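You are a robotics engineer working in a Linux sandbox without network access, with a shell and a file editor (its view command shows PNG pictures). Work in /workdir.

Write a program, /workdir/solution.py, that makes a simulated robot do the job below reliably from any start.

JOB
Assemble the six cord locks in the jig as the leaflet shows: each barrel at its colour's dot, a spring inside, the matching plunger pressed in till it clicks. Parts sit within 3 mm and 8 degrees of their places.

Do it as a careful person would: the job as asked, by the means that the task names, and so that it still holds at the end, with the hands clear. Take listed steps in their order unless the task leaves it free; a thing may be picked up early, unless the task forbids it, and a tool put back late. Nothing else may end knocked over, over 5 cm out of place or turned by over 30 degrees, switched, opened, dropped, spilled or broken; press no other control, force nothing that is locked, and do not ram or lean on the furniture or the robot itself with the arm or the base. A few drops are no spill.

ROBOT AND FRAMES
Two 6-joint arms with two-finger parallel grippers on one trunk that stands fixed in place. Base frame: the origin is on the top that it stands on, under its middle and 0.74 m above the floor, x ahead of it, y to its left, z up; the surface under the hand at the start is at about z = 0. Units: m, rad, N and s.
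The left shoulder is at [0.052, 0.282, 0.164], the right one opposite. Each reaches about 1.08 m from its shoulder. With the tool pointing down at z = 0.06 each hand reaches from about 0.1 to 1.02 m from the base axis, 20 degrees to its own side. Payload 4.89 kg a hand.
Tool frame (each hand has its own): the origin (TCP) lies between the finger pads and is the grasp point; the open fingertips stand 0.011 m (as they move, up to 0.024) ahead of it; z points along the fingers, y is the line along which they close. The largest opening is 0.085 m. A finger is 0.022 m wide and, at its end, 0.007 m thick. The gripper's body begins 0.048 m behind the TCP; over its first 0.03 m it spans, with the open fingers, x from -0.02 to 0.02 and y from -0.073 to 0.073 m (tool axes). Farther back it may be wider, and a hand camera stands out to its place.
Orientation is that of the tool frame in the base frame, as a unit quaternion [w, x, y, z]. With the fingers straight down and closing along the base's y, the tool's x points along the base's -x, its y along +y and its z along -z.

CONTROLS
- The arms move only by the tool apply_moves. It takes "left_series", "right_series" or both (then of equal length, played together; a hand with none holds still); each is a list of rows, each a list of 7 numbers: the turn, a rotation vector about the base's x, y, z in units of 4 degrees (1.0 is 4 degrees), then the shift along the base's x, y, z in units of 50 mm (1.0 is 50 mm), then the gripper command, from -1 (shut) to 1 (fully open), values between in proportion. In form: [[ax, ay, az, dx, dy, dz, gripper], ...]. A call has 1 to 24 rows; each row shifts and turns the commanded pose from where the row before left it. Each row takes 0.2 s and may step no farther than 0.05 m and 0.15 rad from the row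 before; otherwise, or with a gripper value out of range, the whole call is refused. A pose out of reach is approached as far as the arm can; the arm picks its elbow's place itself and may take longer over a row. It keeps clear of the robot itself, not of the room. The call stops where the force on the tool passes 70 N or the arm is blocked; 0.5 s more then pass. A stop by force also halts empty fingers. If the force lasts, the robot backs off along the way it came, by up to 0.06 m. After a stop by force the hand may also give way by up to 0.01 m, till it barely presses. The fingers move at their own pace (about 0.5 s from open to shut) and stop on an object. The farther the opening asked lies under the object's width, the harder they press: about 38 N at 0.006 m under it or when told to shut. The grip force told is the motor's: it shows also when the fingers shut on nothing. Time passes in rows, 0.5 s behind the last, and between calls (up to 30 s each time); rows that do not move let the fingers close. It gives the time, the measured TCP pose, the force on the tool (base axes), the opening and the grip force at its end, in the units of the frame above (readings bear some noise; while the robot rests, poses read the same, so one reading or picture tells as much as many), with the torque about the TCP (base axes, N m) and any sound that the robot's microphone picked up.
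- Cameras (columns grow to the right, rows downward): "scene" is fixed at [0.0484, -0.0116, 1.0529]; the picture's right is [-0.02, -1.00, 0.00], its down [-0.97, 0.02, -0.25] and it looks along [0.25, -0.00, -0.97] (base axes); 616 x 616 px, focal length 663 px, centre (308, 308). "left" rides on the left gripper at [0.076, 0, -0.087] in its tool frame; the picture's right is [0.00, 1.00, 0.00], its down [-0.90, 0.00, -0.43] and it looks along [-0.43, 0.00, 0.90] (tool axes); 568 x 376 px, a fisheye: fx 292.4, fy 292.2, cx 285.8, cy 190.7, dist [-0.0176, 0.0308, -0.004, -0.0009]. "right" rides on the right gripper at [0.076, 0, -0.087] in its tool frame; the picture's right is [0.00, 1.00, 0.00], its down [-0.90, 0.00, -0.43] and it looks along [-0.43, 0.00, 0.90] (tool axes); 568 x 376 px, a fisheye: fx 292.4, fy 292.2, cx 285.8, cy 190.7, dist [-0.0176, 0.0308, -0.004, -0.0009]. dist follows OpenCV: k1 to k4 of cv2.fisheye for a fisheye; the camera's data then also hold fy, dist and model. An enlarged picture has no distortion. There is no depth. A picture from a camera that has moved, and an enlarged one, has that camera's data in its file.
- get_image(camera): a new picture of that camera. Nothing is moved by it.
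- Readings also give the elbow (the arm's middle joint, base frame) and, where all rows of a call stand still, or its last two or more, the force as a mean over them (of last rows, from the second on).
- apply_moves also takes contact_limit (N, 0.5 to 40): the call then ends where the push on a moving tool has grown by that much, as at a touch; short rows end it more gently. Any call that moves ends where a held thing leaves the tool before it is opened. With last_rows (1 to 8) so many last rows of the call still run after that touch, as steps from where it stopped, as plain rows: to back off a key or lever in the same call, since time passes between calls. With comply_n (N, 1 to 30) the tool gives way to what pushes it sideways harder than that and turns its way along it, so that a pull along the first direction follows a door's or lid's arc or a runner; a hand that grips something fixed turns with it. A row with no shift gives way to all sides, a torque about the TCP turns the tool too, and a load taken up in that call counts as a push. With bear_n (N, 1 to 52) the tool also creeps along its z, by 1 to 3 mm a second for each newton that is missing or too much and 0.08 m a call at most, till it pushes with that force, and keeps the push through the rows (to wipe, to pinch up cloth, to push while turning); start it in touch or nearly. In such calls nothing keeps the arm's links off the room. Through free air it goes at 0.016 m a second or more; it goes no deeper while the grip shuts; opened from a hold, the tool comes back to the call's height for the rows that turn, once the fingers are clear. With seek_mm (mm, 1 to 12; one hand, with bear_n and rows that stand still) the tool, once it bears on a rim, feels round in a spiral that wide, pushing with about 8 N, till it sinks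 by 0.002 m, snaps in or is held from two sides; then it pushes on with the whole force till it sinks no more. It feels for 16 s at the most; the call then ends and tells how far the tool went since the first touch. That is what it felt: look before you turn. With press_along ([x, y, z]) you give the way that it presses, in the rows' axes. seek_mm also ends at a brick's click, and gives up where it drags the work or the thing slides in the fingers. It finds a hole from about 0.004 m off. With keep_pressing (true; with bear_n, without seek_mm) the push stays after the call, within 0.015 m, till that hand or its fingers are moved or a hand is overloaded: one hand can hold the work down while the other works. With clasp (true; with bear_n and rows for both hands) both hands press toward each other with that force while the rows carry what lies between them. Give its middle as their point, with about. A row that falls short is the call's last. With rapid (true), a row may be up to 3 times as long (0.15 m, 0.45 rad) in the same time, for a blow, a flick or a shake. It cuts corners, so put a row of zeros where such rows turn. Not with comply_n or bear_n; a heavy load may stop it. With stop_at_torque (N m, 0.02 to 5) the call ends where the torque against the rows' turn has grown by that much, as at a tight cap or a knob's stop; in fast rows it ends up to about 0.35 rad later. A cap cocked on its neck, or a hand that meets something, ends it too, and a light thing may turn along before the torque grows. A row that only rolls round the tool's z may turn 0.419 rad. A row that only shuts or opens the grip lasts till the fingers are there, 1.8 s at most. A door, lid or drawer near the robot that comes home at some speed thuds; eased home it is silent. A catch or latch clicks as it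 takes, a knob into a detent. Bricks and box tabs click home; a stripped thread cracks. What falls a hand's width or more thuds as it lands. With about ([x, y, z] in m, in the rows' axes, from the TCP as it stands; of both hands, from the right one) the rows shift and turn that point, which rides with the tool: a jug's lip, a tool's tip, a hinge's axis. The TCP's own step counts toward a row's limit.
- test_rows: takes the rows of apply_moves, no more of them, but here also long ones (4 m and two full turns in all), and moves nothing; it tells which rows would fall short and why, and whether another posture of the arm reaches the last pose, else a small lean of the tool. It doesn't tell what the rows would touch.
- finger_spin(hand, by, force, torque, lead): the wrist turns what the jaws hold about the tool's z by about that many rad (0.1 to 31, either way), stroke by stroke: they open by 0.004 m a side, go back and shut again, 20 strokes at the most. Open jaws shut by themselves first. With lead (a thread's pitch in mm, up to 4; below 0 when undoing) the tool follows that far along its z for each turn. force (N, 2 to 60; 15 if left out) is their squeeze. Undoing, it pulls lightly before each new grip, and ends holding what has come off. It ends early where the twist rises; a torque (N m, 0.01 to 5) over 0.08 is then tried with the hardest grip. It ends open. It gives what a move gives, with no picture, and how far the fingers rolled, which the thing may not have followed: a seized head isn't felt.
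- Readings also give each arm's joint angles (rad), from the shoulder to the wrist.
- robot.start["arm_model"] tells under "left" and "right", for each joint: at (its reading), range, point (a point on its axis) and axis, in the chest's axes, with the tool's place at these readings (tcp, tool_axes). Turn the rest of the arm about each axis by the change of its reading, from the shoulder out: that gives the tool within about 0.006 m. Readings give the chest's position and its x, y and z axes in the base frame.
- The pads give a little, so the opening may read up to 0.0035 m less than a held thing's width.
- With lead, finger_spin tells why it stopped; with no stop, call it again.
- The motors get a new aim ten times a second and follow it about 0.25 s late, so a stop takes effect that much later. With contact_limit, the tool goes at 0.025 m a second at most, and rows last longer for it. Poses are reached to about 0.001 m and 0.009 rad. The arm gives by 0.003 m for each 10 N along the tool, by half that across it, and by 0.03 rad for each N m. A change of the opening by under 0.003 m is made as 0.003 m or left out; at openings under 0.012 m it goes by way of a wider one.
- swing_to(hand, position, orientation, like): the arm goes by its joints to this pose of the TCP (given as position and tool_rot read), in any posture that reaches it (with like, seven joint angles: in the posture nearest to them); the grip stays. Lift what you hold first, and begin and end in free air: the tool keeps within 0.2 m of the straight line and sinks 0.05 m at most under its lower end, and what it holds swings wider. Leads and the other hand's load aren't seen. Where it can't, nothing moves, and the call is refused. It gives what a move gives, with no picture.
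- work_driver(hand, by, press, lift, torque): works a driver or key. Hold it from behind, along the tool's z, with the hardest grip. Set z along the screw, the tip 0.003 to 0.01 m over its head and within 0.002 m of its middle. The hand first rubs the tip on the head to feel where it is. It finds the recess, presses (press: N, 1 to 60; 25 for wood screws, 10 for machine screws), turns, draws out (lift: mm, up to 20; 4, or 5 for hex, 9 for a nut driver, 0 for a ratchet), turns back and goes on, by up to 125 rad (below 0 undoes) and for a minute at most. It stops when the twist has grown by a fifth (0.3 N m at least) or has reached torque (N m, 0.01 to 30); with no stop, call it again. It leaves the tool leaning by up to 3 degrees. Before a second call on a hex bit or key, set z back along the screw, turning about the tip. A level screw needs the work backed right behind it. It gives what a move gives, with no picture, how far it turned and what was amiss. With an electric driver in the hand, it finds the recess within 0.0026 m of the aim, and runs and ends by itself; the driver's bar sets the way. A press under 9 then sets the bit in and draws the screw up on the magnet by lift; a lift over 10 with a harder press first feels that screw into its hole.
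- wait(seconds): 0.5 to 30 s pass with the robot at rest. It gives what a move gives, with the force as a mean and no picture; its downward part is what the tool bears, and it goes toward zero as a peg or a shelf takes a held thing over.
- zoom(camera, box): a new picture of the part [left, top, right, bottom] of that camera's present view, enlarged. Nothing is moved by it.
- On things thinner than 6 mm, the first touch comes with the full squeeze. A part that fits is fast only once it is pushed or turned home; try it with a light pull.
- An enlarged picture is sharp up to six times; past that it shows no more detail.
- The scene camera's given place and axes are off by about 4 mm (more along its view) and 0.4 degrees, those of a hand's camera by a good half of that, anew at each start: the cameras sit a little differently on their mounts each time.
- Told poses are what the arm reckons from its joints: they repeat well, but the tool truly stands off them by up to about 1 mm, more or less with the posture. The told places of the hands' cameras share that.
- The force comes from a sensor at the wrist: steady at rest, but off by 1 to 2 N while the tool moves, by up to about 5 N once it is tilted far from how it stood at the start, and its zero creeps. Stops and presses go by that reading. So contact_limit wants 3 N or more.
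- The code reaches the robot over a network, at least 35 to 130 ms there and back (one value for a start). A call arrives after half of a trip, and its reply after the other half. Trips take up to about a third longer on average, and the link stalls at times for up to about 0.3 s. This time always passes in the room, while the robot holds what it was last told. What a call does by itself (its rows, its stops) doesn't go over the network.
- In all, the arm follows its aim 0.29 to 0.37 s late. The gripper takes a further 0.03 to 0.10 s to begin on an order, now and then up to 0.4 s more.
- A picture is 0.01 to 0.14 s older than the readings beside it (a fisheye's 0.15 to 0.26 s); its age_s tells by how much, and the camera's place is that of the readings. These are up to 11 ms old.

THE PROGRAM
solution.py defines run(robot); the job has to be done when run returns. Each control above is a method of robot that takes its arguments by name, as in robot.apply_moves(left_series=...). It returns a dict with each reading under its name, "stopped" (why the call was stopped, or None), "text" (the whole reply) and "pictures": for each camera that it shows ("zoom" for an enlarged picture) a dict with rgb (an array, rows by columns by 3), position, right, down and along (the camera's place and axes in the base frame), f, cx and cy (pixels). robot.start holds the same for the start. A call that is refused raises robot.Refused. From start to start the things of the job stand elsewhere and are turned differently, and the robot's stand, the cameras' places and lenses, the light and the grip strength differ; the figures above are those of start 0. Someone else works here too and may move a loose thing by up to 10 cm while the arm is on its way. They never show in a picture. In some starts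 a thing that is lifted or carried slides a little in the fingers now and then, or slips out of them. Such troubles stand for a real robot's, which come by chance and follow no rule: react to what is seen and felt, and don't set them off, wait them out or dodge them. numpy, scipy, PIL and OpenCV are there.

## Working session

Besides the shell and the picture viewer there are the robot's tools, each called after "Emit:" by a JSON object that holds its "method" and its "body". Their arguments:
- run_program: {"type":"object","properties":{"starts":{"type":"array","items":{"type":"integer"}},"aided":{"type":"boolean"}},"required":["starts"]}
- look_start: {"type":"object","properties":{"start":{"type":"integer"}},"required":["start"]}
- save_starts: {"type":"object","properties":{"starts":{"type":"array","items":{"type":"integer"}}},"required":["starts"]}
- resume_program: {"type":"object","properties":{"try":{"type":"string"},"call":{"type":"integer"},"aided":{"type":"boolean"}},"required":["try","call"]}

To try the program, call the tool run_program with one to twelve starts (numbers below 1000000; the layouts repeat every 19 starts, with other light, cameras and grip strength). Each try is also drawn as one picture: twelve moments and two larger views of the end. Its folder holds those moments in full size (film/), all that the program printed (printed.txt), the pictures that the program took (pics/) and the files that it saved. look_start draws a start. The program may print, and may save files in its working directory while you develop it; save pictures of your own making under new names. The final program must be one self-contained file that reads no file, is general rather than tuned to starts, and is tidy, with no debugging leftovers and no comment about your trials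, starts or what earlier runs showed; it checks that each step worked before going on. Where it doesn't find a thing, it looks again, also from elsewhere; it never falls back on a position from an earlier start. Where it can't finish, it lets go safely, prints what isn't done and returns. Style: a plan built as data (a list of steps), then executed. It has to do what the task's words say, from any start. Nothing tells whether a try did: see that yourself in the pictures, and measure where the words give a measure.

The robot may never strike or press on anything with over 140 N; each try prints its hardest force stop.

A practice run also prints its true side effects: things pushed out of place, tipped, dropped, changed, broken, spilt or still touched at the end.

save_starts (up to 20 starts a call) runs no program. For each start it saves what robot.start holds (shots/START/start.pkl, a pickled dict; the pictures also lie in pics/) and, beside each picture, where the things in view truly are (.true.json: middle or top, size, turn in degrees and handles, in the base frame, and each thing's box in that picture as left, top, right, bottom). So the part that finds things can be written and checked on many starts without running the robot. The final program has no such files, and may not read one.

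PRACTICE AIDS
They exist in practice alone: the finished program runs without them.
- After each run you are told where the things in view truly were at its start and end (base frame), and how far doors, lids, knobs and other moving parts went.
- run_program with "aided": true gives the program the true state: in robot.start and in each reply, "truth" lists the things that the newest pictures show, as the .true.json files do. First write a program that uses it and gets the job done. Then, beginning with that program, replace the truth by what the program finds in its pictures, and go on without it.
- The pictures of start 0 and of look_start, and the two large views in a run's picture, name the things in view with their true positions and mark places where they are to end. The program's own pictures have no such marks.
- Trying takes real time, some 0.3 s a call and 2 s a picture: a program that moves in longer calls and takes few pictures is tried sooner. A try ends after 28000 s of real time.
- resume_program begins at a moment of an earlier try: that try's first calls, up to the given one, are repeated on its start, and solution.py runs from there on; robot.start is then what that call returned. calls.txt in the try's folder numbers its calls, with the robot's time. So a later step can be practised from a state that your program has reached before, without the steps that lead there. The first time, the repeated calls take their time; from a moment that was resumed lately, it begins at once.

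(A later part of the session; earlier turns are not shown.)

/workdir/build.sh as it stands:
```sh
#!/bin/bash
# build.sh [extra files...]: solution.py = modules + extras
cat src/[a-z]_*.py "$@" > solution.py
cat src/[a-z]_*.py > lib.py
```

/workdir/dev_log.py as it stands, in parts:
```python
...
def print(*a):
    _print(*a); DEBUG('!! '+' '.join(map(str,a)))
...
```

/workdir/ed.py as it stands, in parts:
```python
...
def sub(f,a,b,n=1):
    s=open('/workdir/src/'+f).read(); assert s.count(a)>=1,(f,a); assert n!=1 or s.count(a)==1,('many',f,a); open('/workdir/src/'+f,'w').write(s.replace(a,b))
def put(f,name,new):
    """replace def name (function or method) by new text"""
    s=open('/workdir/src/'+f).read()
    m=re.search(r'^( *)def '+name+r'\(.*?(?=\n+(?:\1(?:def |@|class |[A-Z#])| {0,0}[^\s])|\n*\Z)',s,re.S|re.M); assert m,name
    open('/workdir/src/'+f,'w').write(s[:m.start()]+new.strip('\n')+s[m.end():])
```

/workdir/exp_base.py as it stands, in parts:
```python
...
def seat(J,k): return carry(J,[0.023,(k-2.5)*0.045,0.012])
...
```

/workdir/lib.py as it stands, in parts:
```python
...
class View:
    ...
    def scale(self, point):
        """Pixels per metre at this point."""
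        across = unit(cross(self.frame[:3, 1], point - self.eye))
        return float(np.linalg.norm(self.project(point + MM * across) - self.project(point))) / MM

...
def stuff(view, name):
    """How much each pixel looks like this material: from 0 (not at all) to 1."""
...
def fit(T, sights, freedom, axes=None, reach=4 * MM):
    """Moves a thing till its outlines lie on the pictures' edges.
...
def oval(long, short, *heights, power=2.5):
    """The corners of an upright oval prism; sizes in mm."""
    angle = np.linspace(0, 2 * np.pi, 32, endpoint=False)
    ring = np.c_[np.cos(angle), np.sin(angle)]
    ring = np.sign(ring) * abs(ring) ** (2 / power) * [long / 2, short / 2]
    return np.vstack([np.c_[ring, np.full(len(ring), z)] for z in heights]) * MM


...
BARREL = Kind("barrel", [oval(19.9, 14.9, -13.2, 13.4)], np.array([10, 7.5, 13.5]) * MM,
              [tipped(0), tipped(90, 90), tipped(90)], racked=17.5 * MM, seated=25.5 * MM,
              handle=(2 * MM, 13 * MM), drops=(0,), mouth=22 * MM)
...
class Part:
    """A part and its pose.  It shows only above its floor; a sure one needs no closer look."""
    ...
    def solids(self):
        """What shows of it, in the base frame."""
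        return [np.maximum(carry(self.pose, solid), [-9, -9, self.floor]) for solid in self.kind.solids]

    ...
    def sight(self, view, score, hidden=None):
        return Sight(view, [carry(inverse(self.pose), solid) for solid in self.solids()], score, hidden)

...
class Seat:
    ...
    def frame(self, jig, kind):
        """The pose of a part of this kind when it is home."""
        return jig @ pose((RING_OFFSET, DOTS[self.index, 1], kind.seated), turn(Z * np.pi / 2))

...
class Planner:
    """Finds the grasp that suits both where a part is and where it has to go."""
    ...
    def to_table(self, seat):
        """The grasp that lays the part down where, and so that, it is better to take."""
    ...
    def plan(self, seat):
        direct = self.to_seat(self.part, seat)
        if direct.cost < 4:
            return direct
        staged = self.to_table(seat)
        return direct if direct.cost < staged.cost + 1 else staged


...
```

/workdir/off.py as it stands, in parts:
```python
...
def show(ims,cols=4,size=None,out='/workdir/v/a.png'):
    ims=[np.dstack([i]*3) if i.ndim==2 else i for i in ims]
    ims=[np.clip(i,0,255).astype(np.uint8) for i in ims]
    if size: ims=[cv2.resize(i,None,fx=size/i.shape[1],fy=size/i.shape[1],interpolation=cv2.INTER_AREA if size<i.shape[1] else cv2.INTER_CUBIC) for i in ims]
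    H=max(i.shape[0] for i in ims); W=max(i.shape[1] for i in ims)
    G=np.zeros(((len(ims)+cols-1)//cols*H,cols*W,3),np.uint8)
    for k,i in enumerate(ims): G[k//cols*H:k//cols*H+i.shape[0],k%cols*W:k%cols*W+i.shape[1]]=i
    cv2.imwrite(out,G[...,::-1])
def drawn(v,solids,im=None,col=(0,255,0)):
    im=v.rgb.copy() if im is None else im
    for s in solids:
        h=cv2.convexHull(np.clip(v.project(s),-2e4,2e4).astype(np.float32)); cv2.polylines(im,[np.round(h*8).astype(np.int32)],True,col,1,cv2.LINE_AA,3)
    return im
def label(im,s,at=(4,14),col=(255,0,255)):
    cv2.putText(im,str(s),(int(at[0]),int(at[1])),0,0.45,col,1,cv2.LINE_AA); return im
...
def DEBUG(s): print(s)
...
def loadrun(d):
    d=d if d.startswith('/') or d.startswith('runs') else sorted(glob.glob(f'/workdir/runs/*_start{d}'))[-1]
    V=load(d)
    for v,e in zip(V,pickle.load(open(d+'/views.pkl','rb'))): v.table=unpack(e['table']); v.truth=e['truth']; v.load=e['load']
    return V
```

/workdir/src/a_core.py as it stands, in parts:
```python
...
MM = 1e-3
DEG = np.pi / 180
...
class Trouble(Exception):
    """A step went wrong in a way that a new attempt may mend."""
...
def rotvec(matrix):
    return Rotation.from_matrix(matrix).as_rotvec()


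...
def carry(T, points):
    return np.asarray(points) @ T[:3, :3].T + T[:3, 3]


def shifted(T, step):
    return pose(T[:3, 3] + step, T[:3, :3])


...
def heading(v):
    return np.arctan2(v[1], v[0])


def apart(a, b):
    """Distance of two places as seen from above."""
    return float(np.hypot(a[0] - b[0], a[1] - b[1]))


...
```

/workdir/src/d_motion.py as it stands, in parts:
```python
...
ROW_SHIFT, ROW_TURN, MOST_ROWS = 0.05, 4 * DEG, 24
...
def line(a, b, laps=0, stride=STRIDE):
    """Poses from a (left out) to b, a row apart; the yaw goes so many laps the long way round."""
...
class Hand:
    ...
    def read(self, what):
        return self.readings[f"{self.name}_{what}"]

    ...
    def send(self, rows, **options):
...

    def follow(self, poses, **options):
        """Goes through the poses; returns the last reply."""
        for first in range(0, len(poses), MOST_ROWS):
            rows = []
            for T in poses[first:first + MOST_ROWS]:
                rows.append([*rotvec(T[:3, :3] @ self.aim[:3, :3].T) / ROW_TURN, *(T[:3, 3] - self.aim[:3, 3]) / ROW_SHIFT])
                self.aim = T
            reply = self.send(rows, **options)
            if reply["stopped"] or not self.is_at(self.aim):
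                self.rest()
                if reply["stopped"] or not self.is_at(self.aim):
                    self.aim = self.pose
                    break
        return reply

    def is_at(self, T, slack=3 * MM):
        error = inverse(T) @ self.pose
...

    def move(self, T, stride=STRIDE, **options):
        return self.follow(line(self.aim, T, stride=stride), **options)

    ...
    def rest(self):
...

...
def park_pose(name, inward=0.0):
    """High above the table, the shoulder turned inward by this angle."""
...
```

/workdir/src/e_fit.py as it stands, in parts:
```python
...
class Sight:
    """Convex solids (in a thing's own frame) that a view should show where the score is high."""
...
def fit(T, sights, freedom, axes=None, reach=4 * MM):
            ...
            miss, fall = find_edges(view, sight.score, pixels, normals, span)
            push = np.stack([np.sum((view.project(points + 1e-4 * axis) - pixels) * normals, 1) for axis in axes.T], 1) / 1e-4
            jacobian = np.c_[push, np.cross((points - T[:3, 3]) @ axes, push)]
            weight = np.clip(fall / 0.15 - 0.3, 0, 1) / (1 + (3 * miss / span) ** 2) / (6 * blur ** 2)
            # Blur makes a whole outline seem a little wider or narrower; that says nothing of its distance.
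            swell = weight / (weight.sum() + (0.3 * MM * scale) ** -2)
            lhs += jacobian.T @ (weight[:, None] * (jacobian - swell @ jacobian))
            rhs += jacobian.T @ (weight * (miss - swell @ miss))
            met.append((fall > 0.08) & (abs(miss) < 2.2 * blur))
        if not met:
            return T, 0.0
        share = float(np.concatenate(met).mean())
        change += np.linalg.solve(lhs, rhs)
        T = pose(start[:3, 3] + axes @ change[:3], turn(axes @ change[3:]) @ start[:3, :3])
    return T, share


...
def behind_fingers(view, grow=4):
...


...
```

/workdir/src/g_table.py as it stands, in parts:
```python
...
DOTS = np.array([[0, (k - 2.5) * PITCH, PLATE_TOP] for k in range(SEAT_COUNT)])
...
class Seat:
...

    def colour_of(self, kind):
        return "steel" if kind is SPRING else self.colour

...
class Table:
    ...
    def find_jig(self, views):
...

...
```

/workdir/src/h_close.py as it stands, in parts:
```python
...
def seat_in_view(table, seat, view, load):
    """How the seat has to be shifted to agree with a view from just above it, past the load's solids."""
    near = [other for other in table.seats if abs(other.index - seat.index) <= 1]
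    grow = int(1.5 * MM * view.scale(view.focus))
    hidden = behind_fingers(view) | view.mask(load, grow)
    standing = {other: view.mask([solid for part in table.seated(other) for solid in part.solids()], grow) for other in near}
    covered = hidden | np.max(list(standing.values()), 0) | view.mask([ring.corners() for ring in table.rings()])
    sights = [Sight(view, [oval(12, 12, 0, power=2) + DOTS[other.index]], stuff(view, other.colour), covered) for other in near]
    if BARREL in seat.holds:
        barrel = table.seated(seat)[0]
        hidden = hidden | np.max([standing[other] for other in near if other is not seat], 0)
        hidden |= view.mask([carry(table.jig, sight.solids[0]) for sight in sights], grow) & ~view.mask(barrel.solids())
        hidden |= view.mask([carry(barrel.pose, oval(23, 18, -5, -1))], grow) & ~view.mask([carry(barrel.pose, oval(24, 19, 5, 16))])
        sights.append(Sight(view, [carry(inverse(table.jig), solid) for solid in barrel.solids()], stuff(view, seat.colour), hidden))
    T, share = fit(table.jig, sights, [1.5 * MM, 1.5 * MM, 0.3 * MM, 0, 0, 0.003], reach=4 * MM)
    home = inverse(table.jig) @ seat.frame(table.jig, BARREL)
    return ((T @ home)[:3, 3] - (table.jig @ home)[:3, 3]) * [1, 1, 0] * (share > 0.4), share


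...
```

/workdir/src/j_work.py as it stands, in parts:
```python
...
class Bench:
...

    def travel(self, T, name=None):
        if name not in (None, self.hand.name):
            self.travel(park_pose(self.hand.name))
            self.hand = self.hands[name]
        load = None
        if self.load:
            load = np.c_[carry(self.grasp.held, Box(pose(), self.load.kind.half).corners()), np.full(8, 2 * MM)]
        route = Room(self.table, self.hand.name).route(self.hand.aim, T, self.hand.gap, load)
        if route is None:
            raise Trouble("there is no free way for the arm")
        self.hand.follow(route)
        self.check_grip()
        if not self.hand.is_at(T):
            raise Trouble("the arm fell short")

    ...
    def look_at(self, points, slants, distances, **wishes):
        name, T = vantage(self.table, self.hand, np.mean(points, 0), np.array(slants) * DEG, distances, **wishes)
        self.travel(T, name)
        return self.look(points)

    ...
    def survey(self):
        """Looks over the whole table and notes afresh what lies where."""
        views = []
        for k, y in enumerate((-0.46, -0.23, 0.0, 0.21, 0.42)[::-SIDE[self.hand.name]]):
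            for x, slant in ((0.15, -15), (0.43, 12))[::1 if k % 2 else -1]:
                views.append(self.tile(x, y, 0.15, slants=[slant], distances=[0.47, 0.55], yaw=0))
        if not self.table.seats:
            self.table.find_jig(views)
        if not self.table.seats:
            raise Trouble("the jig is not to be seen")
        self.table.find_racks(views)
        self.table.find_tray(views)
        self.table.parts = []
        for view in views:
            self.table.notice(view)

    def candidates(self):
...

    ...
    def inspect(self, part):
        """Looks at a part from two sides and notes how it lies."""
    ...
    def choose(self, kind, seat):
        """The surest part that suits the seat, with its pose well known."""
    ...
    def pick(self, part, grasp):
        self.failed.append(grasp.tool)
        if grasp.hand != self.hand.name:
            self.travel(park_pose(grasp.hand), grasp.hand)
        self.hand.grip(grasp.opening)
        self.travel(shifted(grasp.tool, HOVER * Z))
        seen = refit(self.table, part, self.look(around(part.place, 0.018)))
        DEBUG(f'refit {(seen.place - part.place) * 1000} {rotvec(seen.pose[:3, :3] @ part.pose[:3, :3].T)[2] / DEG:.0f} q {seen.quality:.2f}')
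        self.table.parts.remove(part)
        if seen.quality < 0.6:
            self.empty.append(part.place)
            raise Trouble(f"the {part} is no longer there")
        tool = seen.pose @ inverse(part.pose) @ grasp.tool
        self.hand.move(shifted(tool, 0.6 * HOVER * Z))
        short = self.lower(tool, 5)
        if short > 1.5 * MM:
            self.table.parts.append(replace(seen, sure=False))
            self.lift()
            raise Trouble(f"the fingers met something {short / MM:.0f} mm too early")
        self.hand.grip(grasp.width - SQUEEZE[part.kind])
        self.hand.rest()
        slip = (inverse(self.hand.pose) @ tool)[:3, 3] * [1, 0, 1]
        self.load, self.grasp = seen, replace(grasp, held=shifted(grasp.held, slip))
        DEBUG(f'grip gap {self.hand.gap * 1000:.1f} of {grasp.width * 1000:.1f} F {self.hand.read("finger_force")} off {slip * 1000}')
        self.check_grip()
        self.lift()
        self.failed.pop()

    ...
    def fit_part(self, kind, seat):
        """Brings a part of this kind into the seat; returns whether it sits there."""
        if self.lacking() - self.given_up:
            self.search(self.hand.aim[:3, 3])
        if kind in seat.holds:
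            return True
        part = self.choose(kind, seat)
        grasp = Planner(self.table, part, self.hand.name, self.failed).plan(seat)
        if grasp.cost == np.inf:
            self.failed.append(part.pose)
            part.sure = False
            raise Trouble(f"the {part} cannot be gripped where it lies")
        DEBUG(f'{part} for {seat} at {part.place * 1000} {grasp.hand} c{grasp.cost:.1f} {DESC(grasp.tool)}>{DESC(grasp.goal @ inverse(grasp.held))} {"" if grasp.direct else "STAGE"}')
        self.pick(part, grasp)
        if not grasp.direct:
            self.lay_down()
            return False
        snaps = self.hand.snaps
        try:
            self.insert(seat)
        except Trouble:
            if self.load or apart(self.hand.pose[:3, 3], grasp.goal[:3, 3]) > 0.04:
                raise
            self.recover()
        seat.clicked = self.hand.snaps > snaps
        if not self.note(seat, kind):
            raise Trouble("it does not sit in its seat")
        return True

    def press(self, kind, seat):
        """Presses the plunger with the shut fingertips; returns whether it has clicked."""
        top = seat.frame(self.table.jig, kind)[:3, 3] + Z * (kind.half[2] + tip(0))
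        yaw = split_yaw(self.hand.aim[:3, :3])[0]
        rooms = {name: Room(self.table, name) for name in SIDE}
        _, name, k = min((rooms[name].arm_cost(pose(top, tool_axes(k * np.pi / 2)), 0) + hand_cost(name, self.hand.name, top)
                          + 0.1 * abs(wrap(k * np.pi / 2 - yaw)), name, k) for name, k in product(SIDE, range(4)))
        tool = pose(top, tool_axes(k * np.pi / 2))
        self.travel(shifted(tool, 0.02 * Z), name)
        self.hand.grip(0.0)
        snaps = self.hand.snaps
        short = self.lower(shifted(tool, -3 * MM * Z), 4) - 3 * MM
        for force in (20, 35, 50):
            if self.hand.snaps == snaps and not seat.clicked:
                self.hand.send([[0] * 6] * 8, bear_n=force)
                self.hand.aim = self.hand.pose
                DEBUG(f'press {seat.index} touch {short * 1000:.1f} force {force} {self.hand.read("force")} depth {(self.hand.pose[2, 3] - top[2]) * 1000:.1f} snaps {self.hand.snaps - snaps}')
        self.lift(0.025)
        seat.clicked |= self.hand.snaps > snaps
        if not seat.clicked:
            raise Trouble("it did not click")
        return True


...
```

Emit:
{"method": "run_program", "body": {"starts": [15], "aided": true}}

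```text
start 15: the program ran to its end; ended at 148 s after 93 calls; force stops 0; side effects: none; picture: runs/014_start15/film.png
truly, at the start (base frame, m): red barrel middle [0.396, 0.375, 0.018], turned -87.0 degrees; small spring middle [0.156, 0.174, 0.008], turned 178.0 degrees; red barrel middle [0.355, 0.424, 0.018], turned -109.0 degrees; small spring middle [0.136, 0.009, 0.008], turned -89.0 degrees; blue barrel middle [0.348, 0.334, 0.018], turned -92.0 degrees; small spring middle [0.294, 0.135, 0.008], turned -37.0 degrees; blue barrel middle [0.4, 0.42, 0.018], turned -75.0 degrees; small spring middle [0.14, 0.071, 0.008], turned 54.0 degrees; yellow barrel middle [0.351, 0.379, 0.018], turned -101.0 degrees; small spring middle [0.18, -0.061, 0.008], turned -161.0 degrees; yellow barrel middle [0.393, 0.33, 0.018], turned -84.0 degrees; small spring middle [0.114, 0.061, 0.008], turned 16.0 degrees; red plunger middle [0.259, -0.231, 0.017], turned -98.0 degrees; red plunger middle [0.518, -0.207, 0.007], turned -112.0 degrees; blue plunger middle [0.322, -0.092, 0.008], turned 76.0 degrees; blue plunger middle [0.454, -0.214, 0.007], turned 164.0 degrees
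truly, at the end (base frame, m): red barrel middle [0.396, 0.375, 0.018], turned -87.0 degrees; red barrel middle [0.355, 0.424, 0.018], turned -109.0 degrees; blue barrel middle [0.348, 0.334, 0.018], turned -92.0 degrees; small spring middle [0.294, 0.135, 0.008], turned -37.0 degrees; blue barrel middle [0.4, 0.42, 0.018], turned -75.0 degrees; yellow barrel middle [0.345, -0.043, 0.026], turned 90.0 degrees; small spring middle [0.18, -0.061, 0.008], turned -161.0 degrees; yellow barrel middle [0.393, 0.33, 0.018], turned -84.0 degrees; red plunger middle [0.259, -0.231, 0.017], turned -98.0 degrees; red plunger middle [0.518, -0.207, 0.007], turned -112.0 degrees; blue plunger middle [0.322, -0.092, 0.008], turned 76.0 degrees; blue plunger middle [0.454, -0.214, 0.007], turned 164.0 degrees; yellow plunger middle [0.253, -0.275, 0.017], turned -98.0 degrees; yellow plunger middle [0.403, -0.047, 0.007], turned 120.0 degrees
fit the barrel at seat 1 (yellow): it does not sit in its seat
^^^^^^^^^^^^^^^^^^^^^^^^^^^^^^^^^^^
  File "solution.py", line 1624, in attempt
    if action():
       ~~~~~~^^
  File "solution.py", line 1639, in <lambda>
    if not (all(need in seat.holds for need in needs) and attempt(bench, name, lambda: action(bench, kind, seat))):
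                                                                                       ~~~~~~^^^^^^^^^^^^^^^^^^^
  File "solution.py", line 1573, in fit_part
    self.pick(part, grasp)
    ~~~~~~~~~^^^^^^^^^^^^^
  File "solution.py", line 1471, in pick
    self.travel(park_pose(grasp.hand), grasp.hand)
    ~~~~~~~~~~~^^^^^^^^^^^^^^^^^^^^^^^^^^^^^^^^^^^
  File "solution.py", line 1344, in travel
    self.hand.follow(route)
    ~~~~~~~~~~~~~~~~^^^^^^^
  File "solution.py", line 392, in follow
    return reply
           ^^^^^
UnboundLocalError: cannot access local variable 'reply' where it is not associated with a value
```

```bash
cd /workdir && cat runs/014_start15/log.txt | cut -c1-200 | head -30
cat > t6.py <<'EOF'
exec(open('off.py').read())
V=loadrun(sys.argv[1]); idx=[int(a) for a in sys.argv[2:]]
show([label(V[k].rgb.copy(),f'{k} {V[k].tag}') for k in idx],4,380)
EOF
python3 t6.py 15 14 15 16 
```

```text
[7 v0 c4] mount [0.7 1.8 1.6] 0.88
[9 v2 c7] mount [-3.8 -2.2  4.6] 0.92
[45 v13 c39] yellow barrel for seat 1 (yellow) at [351.  376.7  17.2] left c0.4 72/0>-89/0 
[53 v14 c43] refit [0.3 2.2 0. ] 8 q 0.99
[60 v14 c48] grip gap 14.7 of 14.9 F 20.3 off [0.  0.  0.5]
[68 v15 c53] held [-0. -0. -0.] [-0.   0.4  0.1] share 0.95
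[68 v15 c53] seat [-2.1  0.2  0. ] share 1.00
[72 v15 c56] feel 0.0 0.0 short 0.0 of 10.0
[78 v16 c61] content 0 share 0.29 off 1.7 0 dark 0.15 ring -0.3
[78 v16 c61] !! fit the barrel at seat 1 (yellow): it does not sit in its seat
[115 v26 c92] yellow barrel for seat 1 (yellow) at [391.8 328.2  17.2] left c20.7 90/0>0/0 STAGE
Traceback (most recent call last):
  File "solution.py", line 1682, in run
    try: _run(robot)
         ~~~~^^^^^^^
  File "solution.py", line 1639, in run
    if not (all(need in seat.holds for need in needs) and attempt(bench, name, lambda: action(bench, kind, seat))):
                                                          ~~~~~~~^^^^^^^^^^^^^^^^^^^^^^^^^^^^^^^^^^^^^^^^^^^^^^^^
  File "solution.py", line 1624, in attempt
    if action():
       ~~~~~~^^
  File "solution.py", line 1639, in <lambda>
    if not (all(need in seat.holds for need in needs) and attempt(bench, name, lambda: action(bench, kind, seat))):
                                                                                       ~~~~~~^^^^^^^^^^^^^^^^^^^
  File "solution.py", line 1573, in fit_part
    self.pick(part, grasp)
    ~~~~~~~~~^^^^^^^^^^^^^
  File "solution.py", line 1471, in pick
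    self.travel(park_pose(grasp.hand), grasp.hand)
    ~~~~~~~~~~~^^^^^^^^^^^^^^^^^^^^^^^^^^^^^^^^^^^
```

View /workdir/v/a.png

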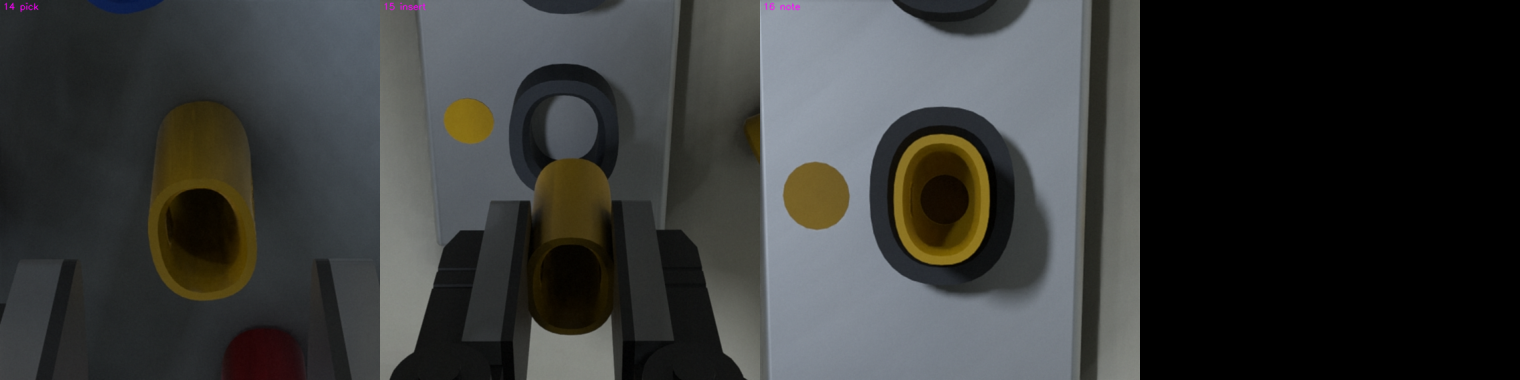

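```bash
cd /workdir && cat > t7.py <<'EOF'
exec(open('off.py').read())
V=loadrun('15'); v=V[16]; tb=v.table; seat=tb.seats[0]
barrel = Part(BARREL, seat.colour, seat.frame(tb.jig, BARREL), BARREL.seated + 12 * MM)
T, share = fit(barrel.pose, [barrel.sight(v, stuff(v, seat.colour))], [2 * MM, 2 * MM, 0, 0, 0, 0.1], reach=3 * MM)
b=replace(barrel,pose=T); print(share,v.scale(T[:3,3]))
ims=[drawn(v,b.solids()),drawn(v,b.solids(),np.dstack([stuff(v,'yellow')*200]*3).astype(np.uint8))]
w=V[14]; ims+=[stuff(w,'yellow')*255,stuff(V[15],'yellow')*255]
show(ims,4,380)
print(v.rgb[300,190:215]); print(w.rgb[300,212:240:2])
EOF
python3 t7.py | tr '\n' ' '
```

```text
0.2916666666666667 8815.308057915156 [[ 28  27  26]  [ 17  15  12]  [ 16  14   8]  [ 15  14   7]  [ 14  13   7]  [ 16  13   8]  [ 17  14   9]  [ 15  11   4]  [ 25  19   1]  [ 64  53  17]  [110  93  39]  [136 115  46]  [139 118  42]  [139 116  40]  [137 114  37]  [137 114  37]  [138 114  38]  [139 116  39]  [138 116  39]  [138 115  39]  [137 116  40]  [140 117  44]  [124 101  30]  [ 97  74   7]  [ 87  64   2]] [[38 40 40]  [37 40 40]  [36 39 39]  [38 41 42]  [36 39 39]  [37 39 37]  [53 47 37]  [75 66 40]  [73 61 30]  [75 60 20]  [78 62 16]  [79 64 15]  [81 67 15]  [80 65 15]] 
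```

View /workdir/v/a.png

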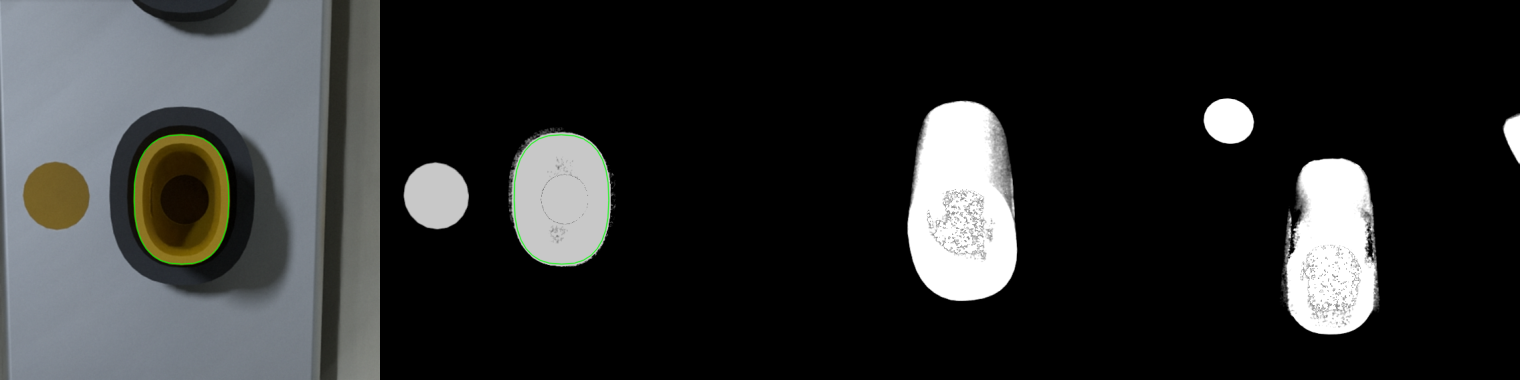

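```bash
cd /workdir && python3 - <<'EOF'
from ed import *
sub('e_fit.py','(abs(miss) < 2.2 * blur))','(abs(miss - swell @ miss) < 2.2 * blur))')
sub('j_work.py','''    def travel(self, T, name=None):
        if name not in (None, self.hand.name):
            self.travel(park_pose(self.hand.name))
            self.hand = self.hands[name]
        load = None
''','''    def use(self, name):
        if name != self.hand.name:
            self.travel(park_pose(self.hand.name))
            self.hand = self.hands[name]

    def travel(self, T):
        load = None
''')
sub('j_work.py','''        self.travel(T, name)
''','''        self.use(name)
        self.travel(T)
''')
sub('j_work.py','''        if grasp.hand != self.hand.name:
            self.travel(park_pose(grasp.hand), grasp.hand)
''','''        self.use(grasp.hand)
''')
sub('j_work.py','''        self.travel(shifted(tool, 0.02 * Z), name)
''','''        self.use(name)
        self.travel(shifted(tool, 0.02 * Z))
''')
put('d_motion.py','follow','''
    def follow(self, poses, **options):
        """Goes through the poses, or as far as it gets."""
        for first in range(0, len(poses), MOST_ROWS):
            rows = []
            for T in poses[first:first + MOST_ROWS]:
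                rows.append([*rotvec(T[:3, :3] @ self.aim[:3, :3].T) / ROW_TURN, *(T[:3, 3] - self.aim[:3, 3]) / ROW_SHIFT])
                self.aim = T
            stopped = self.send(rows, **options)["stopped"]
            if stopped or not self.is_at(self.aim):
                self.rest()
                if stopped or not self.is_at(self.aim):
                    self.aim = self.pose
                    return
''')
sub('d_motion.py','        return self.follow(line(self.aim, T, stride=stride), **options)','        self.follow(line(self.aim, T, stride=stride), **options)')
sub('j_work.py','''        if not self.table.seats:
            self.table.find_jig(views)
        if not self.table.seats:
            raise Trouble("the jig is not to be seen")
''','''        if not self.table.seats:
            self.table.find_jig(views)
            if not self.table.seats:
                raise Trouble("the jig is not to be seen")
            rough = self.table.jig
            view = self.look_at(carry(rough, 1.15 * DOTS), [0, 12], [0.26, 0.33], yaw=heading(rough[:3, 0]))
            self.table.jig, share = fit(rough, [seat.dot(view, behind_fingers(view)) for seat in self.table.seats], [4 * MM, 4 * MM, 0, 0, 0, 0.03])
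            DEBUG(f'jig {(self.table.jig - rough)[:3, 3] * 1000} {self.table.jig[:3, 3] * 1000} {heading(self.table.jig[:3, 0]) / DEG:.1f} {share:.2f}')
''')
sub('g_table.py','''    def colour_of(''','''    def dot(self, view, hidden):
        return Sight(view, [oval(12, 12, 0, power=2) + DOTS[self.index]], stuff(view, self.colour), hidden)

    def colour_of(''')
sub('h_close.py','[Sight(view, [oval(12, 12, 0, power=2) + DOTS[other.index]], stuff(view, other.colour), covered) for other in near]','[other.dot(view, covered) for other in near]')
sub('j_work.py','''        part = self.choose(kind, seat)
        grasp = Planner(self.table, part, self.hand.name, self.failed).plan(seat)
''','''        home = seat.frame(self.table.jig, kind)[:3, 3]
        part = next((self.inspect(part) for part in self.candidates() if apart(part.place, home) < 0.022), None) or self.choose(kind, seat)
        planner = Planner(self.table, part, self.hand.name, self.failed)
        grasp = planner.plan(seat) if (part.kind, part.colour) == (kind, seat.colour_of(kind)) else planner.to_table(seat)
''')
EOF
./build.sh dev_log.py
```

```text
(no output)
```

Emit:
{"method": "run_program", "body": {"starts": [15], "aided": true}}

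```text
start 15: the program ran to its end; ended at 6866 s after 4546 calls; force stops 3, the hardest at 70 N; side effects: pressed on wally+ with the arm or base; picture: runs/015_start15/film.png
truly, at the start (base frame, m): red barrel middle [0.396, 0.375, 0.018], turned -87.0 degrees; small spring middle [0.156, 0.174, 0.008], turned 178.0 degrees; red barrel middle [0.355, 0.424, 0.018], turned -109.0 degrees; small spring middle [0.136, 0.009, 0.008], turned -89.0 degrees; blue barrel middle [0.348, 0.334, 0.018], turned -92.0 degrees; small spring middle [0.294, 0.135, 0.008], turned -37.0 degrees; blue barrel middle [0.4, 0.42, 0.018], turned -75.0 degrees; small spring middle [0.14, 0.071, 0.008], turned 54.0 degrees; yellow barrel middle [0.351, 0.379, 0.018], turned -101.0 degrees; small spring middle [0.18, -0.061, 0.008], turned -161.0 degrees; yellow barrel middle [0.393, 0.33, 0.018], turned -84.0 degrees; small spring middle [0.114, 0.061, 0.008], turned 16.0 degrees; red plunger middle [0.259, -0.231, 0.017], turned -98.0 degrees; red plunger middle [0.518, -0.207, 0.007], turned -112.0 degrees; blue plunger middle [0.322, -0.092, 0.008], turned 76.0 degrees; blue plunger middle [0.454, -0.214, 0.007], turned 164.0 degrees
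truly, at the end (base frame, m): red barrel middle [0.345, 0.182, 0.026], turned -90.0 degrees; red barrel middle [0.345, 0.137, 0.026], turned 90.0 degrees; blue barrel middle [0.345, 0.093, 0.026], turned -90.0 degrees; blue barrel middle [0.345, 0.048, 0.026], turned -90.0 degrees; yellow barrel middle [0.345, -0.042, 0.026], turned 90.0 degrees; yellow barrel middle [0.345, 0.003, 0.026], turned 90.0 degrees; red plunger middle [0.345, 0.137, 0.043], turned -91.0 degrees; red plunger middle [0.518, -0.207, 0.007], turned -112.0 degrees; blue plunger middle [0.329, -0.095, 0.009], turned 73.0 degrees; blue plunger middle [0.454, -0.214, 0.007], turned 164.0 degrees; yellow plunger middle [0.345, -0.042, 0.042], turned -91.0 degrees; yellow plunger middle [0.345, 0.003, 0.043], turned -90.0 degrees
low plunger is to be found
fit the plunger at seat 2 (yellow): no yellow plunger is to be found
fit the plunger at seat 2 (yellow): no yellow plunger is to be found
fit the plunger at seat 2 (yellow): no yellow plunger is to be found
fit the plunger at seat 2 (yellow): no yellow plunger is to be found
fit the plunger at seat 2 (yellow): no yellow plunger is to be found
fit the plunger at seat 3 (blue): it is not in the fingers
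fit the plunger at seat 3 (blue): the arm fell short
fit the plunger at seat 3 (blue): the arm fell short
fit the plunger at seat 3 (blue): the arm fell short
fit the plunger at seat 3 (blue): the arm fell short
fit the plunger at seat 3 (blue): the arm fell short
fit the plunger at seat 3 (blue): the arm fell short
fit the plunger at seat 3 (blue): the arm fell short
fit the plunger at seat 4 (blue): the arm fell short
fit the plunger at seat 4 (blue): the arm fell short
fit the plunger at seat 4 (blue): the arm fell short
fit the plunger at seat 4 (blue): the arm fell short
fit the plunger at seat 4 (blue): the arm fell short
fit the plunger at seat 4 (blue): the arm fell short
fit the plunger at seat 4 (blue): the arm fell short
fit the plunger at seat 4 (blue): the arm fell short
fit the plunger at seat 5 (red): it does not sit in its seat
fit the plunger at seat 5 (red): the arm fell short
fit the plunger at seat 5 (red): the arm fell short
fit the plunger at seat 5 (red): the arm fell short
fit the plunger at seat 5 (red): the arm fell short
fit the plunger at seat 5 (red): the arm fell short
fit the plunger at seat 5 (red): the arm fell short
fit the plunger at seat 5 (red): the arm fell short
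fit the plunger at seat 6 (red): the arm fell short
fit the plunger at seat 6 (red): the arm fell short
fit the plunger at seat 6 (red): the arm fell short
fit the plunger at seat 6 (red): the arm fell short
fit the plunger at seat 6 (red): the arm fell short
fit the plunger at seat 6 (red): the arm fell short
fit the plunger at seat 6 (red): the arm fell short
fit the plunger at seat 6 (red): the arm fell short
Not done: fit the plunger at seat 1 (yellow); fit the plunger at seat 2 (yellow); fit the plunger at seat 3 (blue); fit the plunger at seat 4 (blue); fit the plunger at seat 5 (red); fit the plunger at seat 6 (red); press the plunger at seat 1 (yellow); press the plunger at seat 2 (yellow); press the plunger at seat 3 (blue); press the plunger at seat 4 (blue); press the plunger at seat 5 (red); press the plunger at seat 6 (red)
```

```bash
cd /workdir && grep -v "search\|fell short\|is to be found" runs/015_start15/log.txt | cut -c1-170 | sed -n '1,200p' | awk 'NR<=10 || NR>=42' | head -150; tail -1 runs/015_start15/log.txt; ls -la runs/015_start15/views.pkl
```

```text
[7 v0 c4] mount [0.7 1.8 1.6] 0.88
[9 v2 c7] mount [-3.8 -2.2  4.6] 0.92
[50 v14 c42] jig [-1.3 -0.2  0. ] [321.2  69.5   0. ] 0.1 1.00
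[50 v14 c42] yellow barrel for seat 1 (yellow) at [350.8 376.5  17.2] left c0.4 72/0>-90/-0 
[58 v15 c46] refit [0.5 2.5 0. ] 8 q 0.99
[64 v15 c51] grip gap 14.7 of 14.9 F 20.4 off [-0.3  0.  -0.3]
[73 v16 c56] held [ 0.2  0.1 -0. ] [-0.   0.5  4.3] share 0.96
[73 v16 c56] seat [ 0.   0.5 -0. ] share 1.00
[77 v16 c59] feel 0.0 0.0 short 8.0 of 10.0
[81 v16 c63] feel 1.8000000000000003 0.0 short 8.2 of 10.0
[240 v27 c180] blue barrel for seat 4 (blue) at [430.  101.   13.6] left c0.6 90/0>-90/-0 
[245 v28 c184] refit [-0.   0.3  0. ] -1 q 0.95
[252 v28 c189] grip gap 14.7 of 14.9 F 20.6 off [ 0.1 -0.  -0.1]
[261 v29 c194] held [-0.   0.1  0. ] [-0.   0.2 -0.1] share 0.91
[261 v29 c194] seat [ 0.3  0.2 -0. ] share 1.00
[265 v29 c197] feel 0.0 0.0 short 0.4 of 10.0
[270 v30 c202] content 3 share 0.79 off 1.3 2 dark 0.11 ring -0.5
[270 v30 c202] red barrel for seat 5 (red) at [353.9 421.8  17.2] left c0.5 72/0>-90/-0 
[278 v31 c206] refit [ 1.2  1.9 -0. ] -0 q 1.00
[285 v31 c211] grip gap 14.7 of 14.9 F 20.1 off [ 1.2  0.  -1. ]
[294 v32 c216] held [-0. -0.  0.] [ 0.  -0.1 -0.1] share 1.00
[294 v32 c216] seat [ 0.2  0.3 -0. ] share 1.00
[298 v32 c219] feel 0.0 0.0 short 8.6 of 10.0
[302 v32 c223] feel 1.8000000000000003 0.0 short 6.9 of 10.0
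[307 v32 c227] feel -1.8000000000000003 0.0 short 8.5 of 10.0
[311 v32 c231] feel 0.0 1.5 short 7.1 of 10.0
[316 v32 c235] feel 0.0 -1.5 short 6.4 of 10.0
[320 v32 c239] feel 3.5 0.0 short 8.6 of 10.0
[325 v32 c243] feel -3.5 0.0 short 8.7 of 10.0
[329 v33 c247] held [ 0.1  0.1 -0. ] [-0.   0.6  0.4] share 0.97
[329 v33 c247] seat [ 0.4  0.2 -0. ] share 1.00
[333 v33 c250] feel 0.0 0.0 short 4.9 of 10.0
[337 v33 c254] feel 1.8000000000000003 0.0 short 0.5 of 10.0
[342 v34 c259] content 4 share 1.00 off 0.9 1 dark 0.11 ring -0.5
[342 v34 c259] red barrel for seat 6 (red) at [395.7 373.1  17.2] left c0.5 90/0>-90/-0 
[351 v35 c264] refit [0.5 2.3 0. ] 4 q 0.97
[356 v35 c268] !! fit the barrel at seat 6 (red): the fingers met something 2 mm too early
[366 v37 c274] inspect red barrel -> red barrel [395.9 374.5  17.6] axis [0. 0. 1.] x [-0.1  1.  -0. ] q 0.91
[366 v37 c274] red barrel for seat 6 (red) at [395.9 374.5  17.6] left c0.5 -85/0>-90/-0 
[370 v38 c278] refit [-0.   0.1 -0. ] -2 q 0.97
[377 v38 c283] grip gap 14.7 of 14.9 F 20.3 off [0.3 0.  1.2]
[382 v39 c287] held [-0.1 -0.   0. ] [ 0.  -0.4 -0.1] share 1.00
[382 v39 c287] seat [ 0.3  0.1 -0. ] share 1.00
[385 v39 c290] feel 0.0 0.0 short 9.6 of 10.0
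[390 v39 c294] feel 1.8000000000000003 0.0 short 7.6 of 10.0
[394 v39 c298] feel -1.8000000000000003 0.0 short 7.6 of 10.0
[399 v39 c302] feel 0.0 1.5 short 7.5 of 10.0
[403 v39 c306] feel 0.0 -1.5 short 7.7 of 10.0
[407 v39 c310] feel 3.5 0.0 short 9.5 of 10.0
[412 v39 c314] feel -3.5 0.0 short 7.8 of 10.0
[415 v40 c318] held [-1.1 -0.  -0.6] [ 0. -1. -0.] share 1.00
[415 v40 c318] seat [ 0.3  0.2 -0. ] share 1.00
[420 v40 c321] feel 0.0 0.0 short 0.3 of 10.0
[424 v41 c326] content 5 share 1.00 off 0.4 1 dark 0.12 ring -0.5
[424 v41 c326] steel spring for seat 1 (yellow) at [140.5  70.9   8. ] left c0.7 -90/0>-90/-0 
[429 v42 c330] refit [-1.3  0.1 -0. ] -0 q 0.88
[436 v42 c335] grip gap 7.6 of 8.0 F 36.2 off [-0.4  0.  -0.1]
[440 v43 c339] held [-0.4  0.2 -0.3] [-0.  0.  0.] share 0.40
[440 v43 c339] seat [-0.1  0.8 -0. ] share 0.85
[444 v43 c342] feel 0.0 0.0 short -0.5 of 8.0
[449 v44 c347] content 0 share 1.00 off 0.8 1 dark 0.12 ring 5.4
[449 v44 c347] steel spring for seat 2 (yellow) at [295.6 134.7   8. ] left c0.8 -30/0>-90/-0 
[456 v45 c351] refit [-1.9  0.2 -0. ] 0 q 0.98
[463 v45 c356] grip gap 7.6 of 8.0 F 36.4 off [-0.1  0.  -0.3]
[468 v46 c360] held [-0.5  0.1 -0.5] [ 0.   0.7 -0. ] share 0.57
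[468 v46 c360] seat [-0.1  0.4 -0. ] share 0.92
[472 v46 c363] feel 0.0 0.0 short 0.6 of 8.0
[476 v47 c368] content 1 share 1.00 off 0.3 1 dark 0.12 ring 6.0
[476 v47 c368] steel spring for seat 3 (blue) at [114.4  61.7   8. ] left c0.7 -90/0>-90/-0 
[482 v48 c372] refit [-1.2  0.3 -0. ] -0 q 0.87
[488 v48 c377] grip gap 7.1 of 8.0 F 34.7 off [ 0.3 -0.   0.4]
[493 v49 c381] held [0.1 0.1 0. ] [-0.   0.1 -0.1] share 0.33
[493 v49 c381] seat [ 0.   0.3 -0. ] share 0.78
[497 v49 c384] feel 0.0 0.0 short 0.5 of 8.0
[501 v50 c389] content 2 share 1.00 off 1.1 0 dark 0.10 ring 4.3
[501 v50 c389] steel spring for seat 4 (blue) at [153.8 173.7   8. ] left c0.9 -90/10>-90/10 
[508 v51 c393] refit [ 1.2  1.  -0. ] -0 q 0.89
[514 v51 c398] grip gap 7.6 of 8.0 F 35.5 off [-0.8 -0.   0.2]
[519 v52 c402] held [0.2 0.3 0.2] [-0.  -0.8 -0.1] share 0.58
[519 v52 c402] seat [ 0.4  0.4 -0. ] share 0.76
[522 v52 c405] feel 0.0 0.0 short 0.8 of 8.0
[527 v53 c410] content 3 share 0.77 off 1.2 2 dark 0.11 ring 6.0
[527 v53 c410] steel spring for seat 5 (red) at [136.7   8.6   8. ] left c0.8 -135/0>-90/-0 
[533 v54 c414] refit [-0.8  0.5 -0. ] -0 q 0.84
[540 v54 c419] grip gap 7.1 of 8.0 F 36.1 off [-1.1  0.   0.2]
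[545 v55 c423] held [-0.2  0.  -0.1] [-0.  -0.1  0. ] share 0.08
[545 v55 c423] seat [ 0.3  0.5 -0. ] share 0.81
[548 v55 c426] feel 0.0 0.0 short 0.6 of 8.0
[553 v56 c431] content 4 share 1.00 off 0.9 1 dark 0.10 ring 5.9
[553 v56 c431] steel spring for seat 6 (red) at [180.3 -61.    8. ] right c0.9 90/0>90/0 
[564 v57 c436] refit [-0.2  0.1 -0. ] -0 q 0.94
[571 v57 c441] grip gap 7.6 of 8.0 F 35.2 off [-0.3 -0.  -0.4]
[576 v58 c445] held [-0.2  0.  -0.1] [-0.  -0.1  0. ] share 0.29
[576 v58 c445] seat [ 0.8  0.7 -0. ] share 0.85
[579 v58 c448] feel 0.0 0.0 short -0.2 of 8.0
[590 v59 c454] content 5 share 1.00 off 0.8 1 dark 0.11 ring 5.1
[590 v59 c454] yellow plunger for seat 1 (yellow) at [ 253.6 -275.3   16.5] left c1.0 -90/0>-90/-0 
[600 v60 c459] refit [-1.   0.5 -0. ] -8 q 1.00
[606 v60 c464] grip gap 14.7 of 14.9 F 26.1 off [ 0.7 -0.   0.9]
[611 v61 c468] held [-0.  -0.1  0.3] [ 0.   1.2 -0.5] share 0.94
[611 v61 c468] seat [-0.1  0.6 -0. ] share 0.86
[615 v61 c471] feel 0.0 0.0 short 0.5 of 8.0
[619 v62 c476] content 0 share 0.41 off 0.4 5 dark 1.04 ring -0.0
[619 v62 c476] !! fit the plunger at seat 1 (yellow): it does not sit in its seat
[988 v127 c700] >> apply_moves heard=None stopped=stopped in row 12 (right hand): the arm was blocked (hand on something outside); the commanded pose is now the measured 
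[1015 v131 c714] >> apply_moves heard=None stopped=stopped in row 12 (right hand): the arm was blocked (hand on something outside); the commanded pose is now the measured
[1045 v136 c733] >> apply_moves heard=None stopped=stopped in row 13 (right hand): the arm was blocked (hand on something outside); the commanded pose is now the measured
[1077 v139 c748] >> apply_moves heard=None stopped=stopped in row 13 (right hand): the arm was blocked (hand on something outside); the commanded pose is now the measured
[1099 v142 c761] >> apply_moves heard=None stopped=stopped in row 12 (right hand): the arm was blocked (hand on something outside); the commanded pose is now the measured
[1107 v142 c764] >> apply_moves heard=None stopped=stopped in row 12 (left hand): the arm was blocked (hand on something outside); the commanded pose is now the measured 
[1128 v144 c774] >> apply_moves heard=None stopped=stopped in row 13 (left hand): the arm was blocked (hand on something outside); the commanded pose is now the measured 
[1136 v145 c779] >> apply_moves heard=None stopped=stopped in row 7 (left hand): the arm was blocked (hand on something outside); the commanded pose is now the measured o
[1158 v148 c790] inspect yellow plunger -> yellow plunger [402.9 -46.8   6.4] axis [0.8 0.5 0.2] x [-0.5  0.9 -0.1] q 0.96
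[1158 v148 c790] yellow plunger for seat 1 (yellow) at [402.9 -46.8   6.4] right c3.0 31/30>7/-50 
[1165 v149 c794] refit [-0.2  0.2 -0. ] 0 q 0.98
[1172 v149 c799] grip gap 19.5 of 19.9 F 24.2 off [-0.8 -0.  -0.2]
[1177 v150 c803] held [ 0. -0.  0.] [ 0. -0.  0.] share 0.00
[1177 v150 c803] seat [2.2 0.4 0. ] share 0.70
[1177 v150 c804] >> apply_moves heard=snap stopped=None
[1182 v150 c807] feel 0.0 0.0 short 7.8 of 6.5
[1187 v150 c811] feel 1.8000000000000003 0.0 short 7.3 of 6.5
[1191 v150 c815] feel -1.8000000000000003 0.0 short 6.8 of 6.5
[1195 v150 c819] feel 0.0 1.5 short 7.3 of 6.5
[1200 v150 c823] feel 0.0 -1.5 short 7.2 of 6.5
[1204 v150 c827] feel 3.5 0.0 short 7.9 of 6.5
[1208 v150 c831] feel -3.5 0.0 short 7.3 of 6.5
[1212 v151 c835] held [0. 0. 0.] [-0.  0.  0.] share 0.00
[1212 v151 c835] seat [0.9 0.7 0. ] share 0.43
[1215 v151 c838] feel 0.0 0.0 short 7.0 of 6.5
[1220 v151 c842] feel 1.8000000000000003 0.0 short 7.4 of 6.5
[1224 v151 c846] feel -1.8000000000000003 0.0 short 7.0 of 6.5
[1228 v151 c850] feel 0.0 1.5 short 7.1 of 6.5
[1232 v151 c854] feel 0.0 -1.5 short 6.8 of 6.5
[1237 v151 c858] feel 3.5 0.0 short 7.7 of 6.5
[1241 v151 c862] feel -3.5 0.0 short 6.9 of 6.5
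[1245 v152 c866] held [ 0. -0.  0.] [-0.  0.  0.] share 0.00
[1245 v152 c866] seat [1.1 0.3 0. ] share 0.46
[1248 v152 c869] feel 0.0 0.0 short 6.9 of 6.5
[1253 v152 c873] feel 1.8000000000000003 0.0 short 7.4 of 6.5
[1257 v152 c877] feel -1.8000000000000003 0.0 short 6.9 of 6.5
[1261 v152 c881] feel 0.0 1.5 short 6.8 of 6.5
[1266 v152 c885] feel 0.0 -1.5 short 7.5 of 6.5
[1270 v152 c889] feel 3.5 0.0 short 10.7 of 6.5
[1274 v152 c893] feel -3.5 0.0 short 6.7 of 6.5
[1275 v152 c894] !! fit the plunger at seat 1 (yellow): it does not go in
[1294 v154 c907] inspect yellow plunger -> yellow plunger [427.4 -40.3  11.8] axis [-0.  0.  1.] x [ 0.2  1.  -0. ] q 0.97
[1294 v154 c907] yellow plunger for seat 1 (yellow) at [427.4 -40.3  11.8] right c0.4 80/0>90/0 
[1304 v155 c912] refit [-0.1 -0.   0. ] 2 q 0.99
[1311 v155 c917] grip gap 14.7 of 14.9 F 24.9 off [ 0.  0. -1.]
[1315 v156 c921] held [-0.2 -0.1 -0. ] [-0.  -0.3 -0.4] share 0.93
real 4707 cpu 239
-rw-r--r-- 1 agent agent 430770712 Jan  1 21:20 runs/015_start15/views.pkl
```

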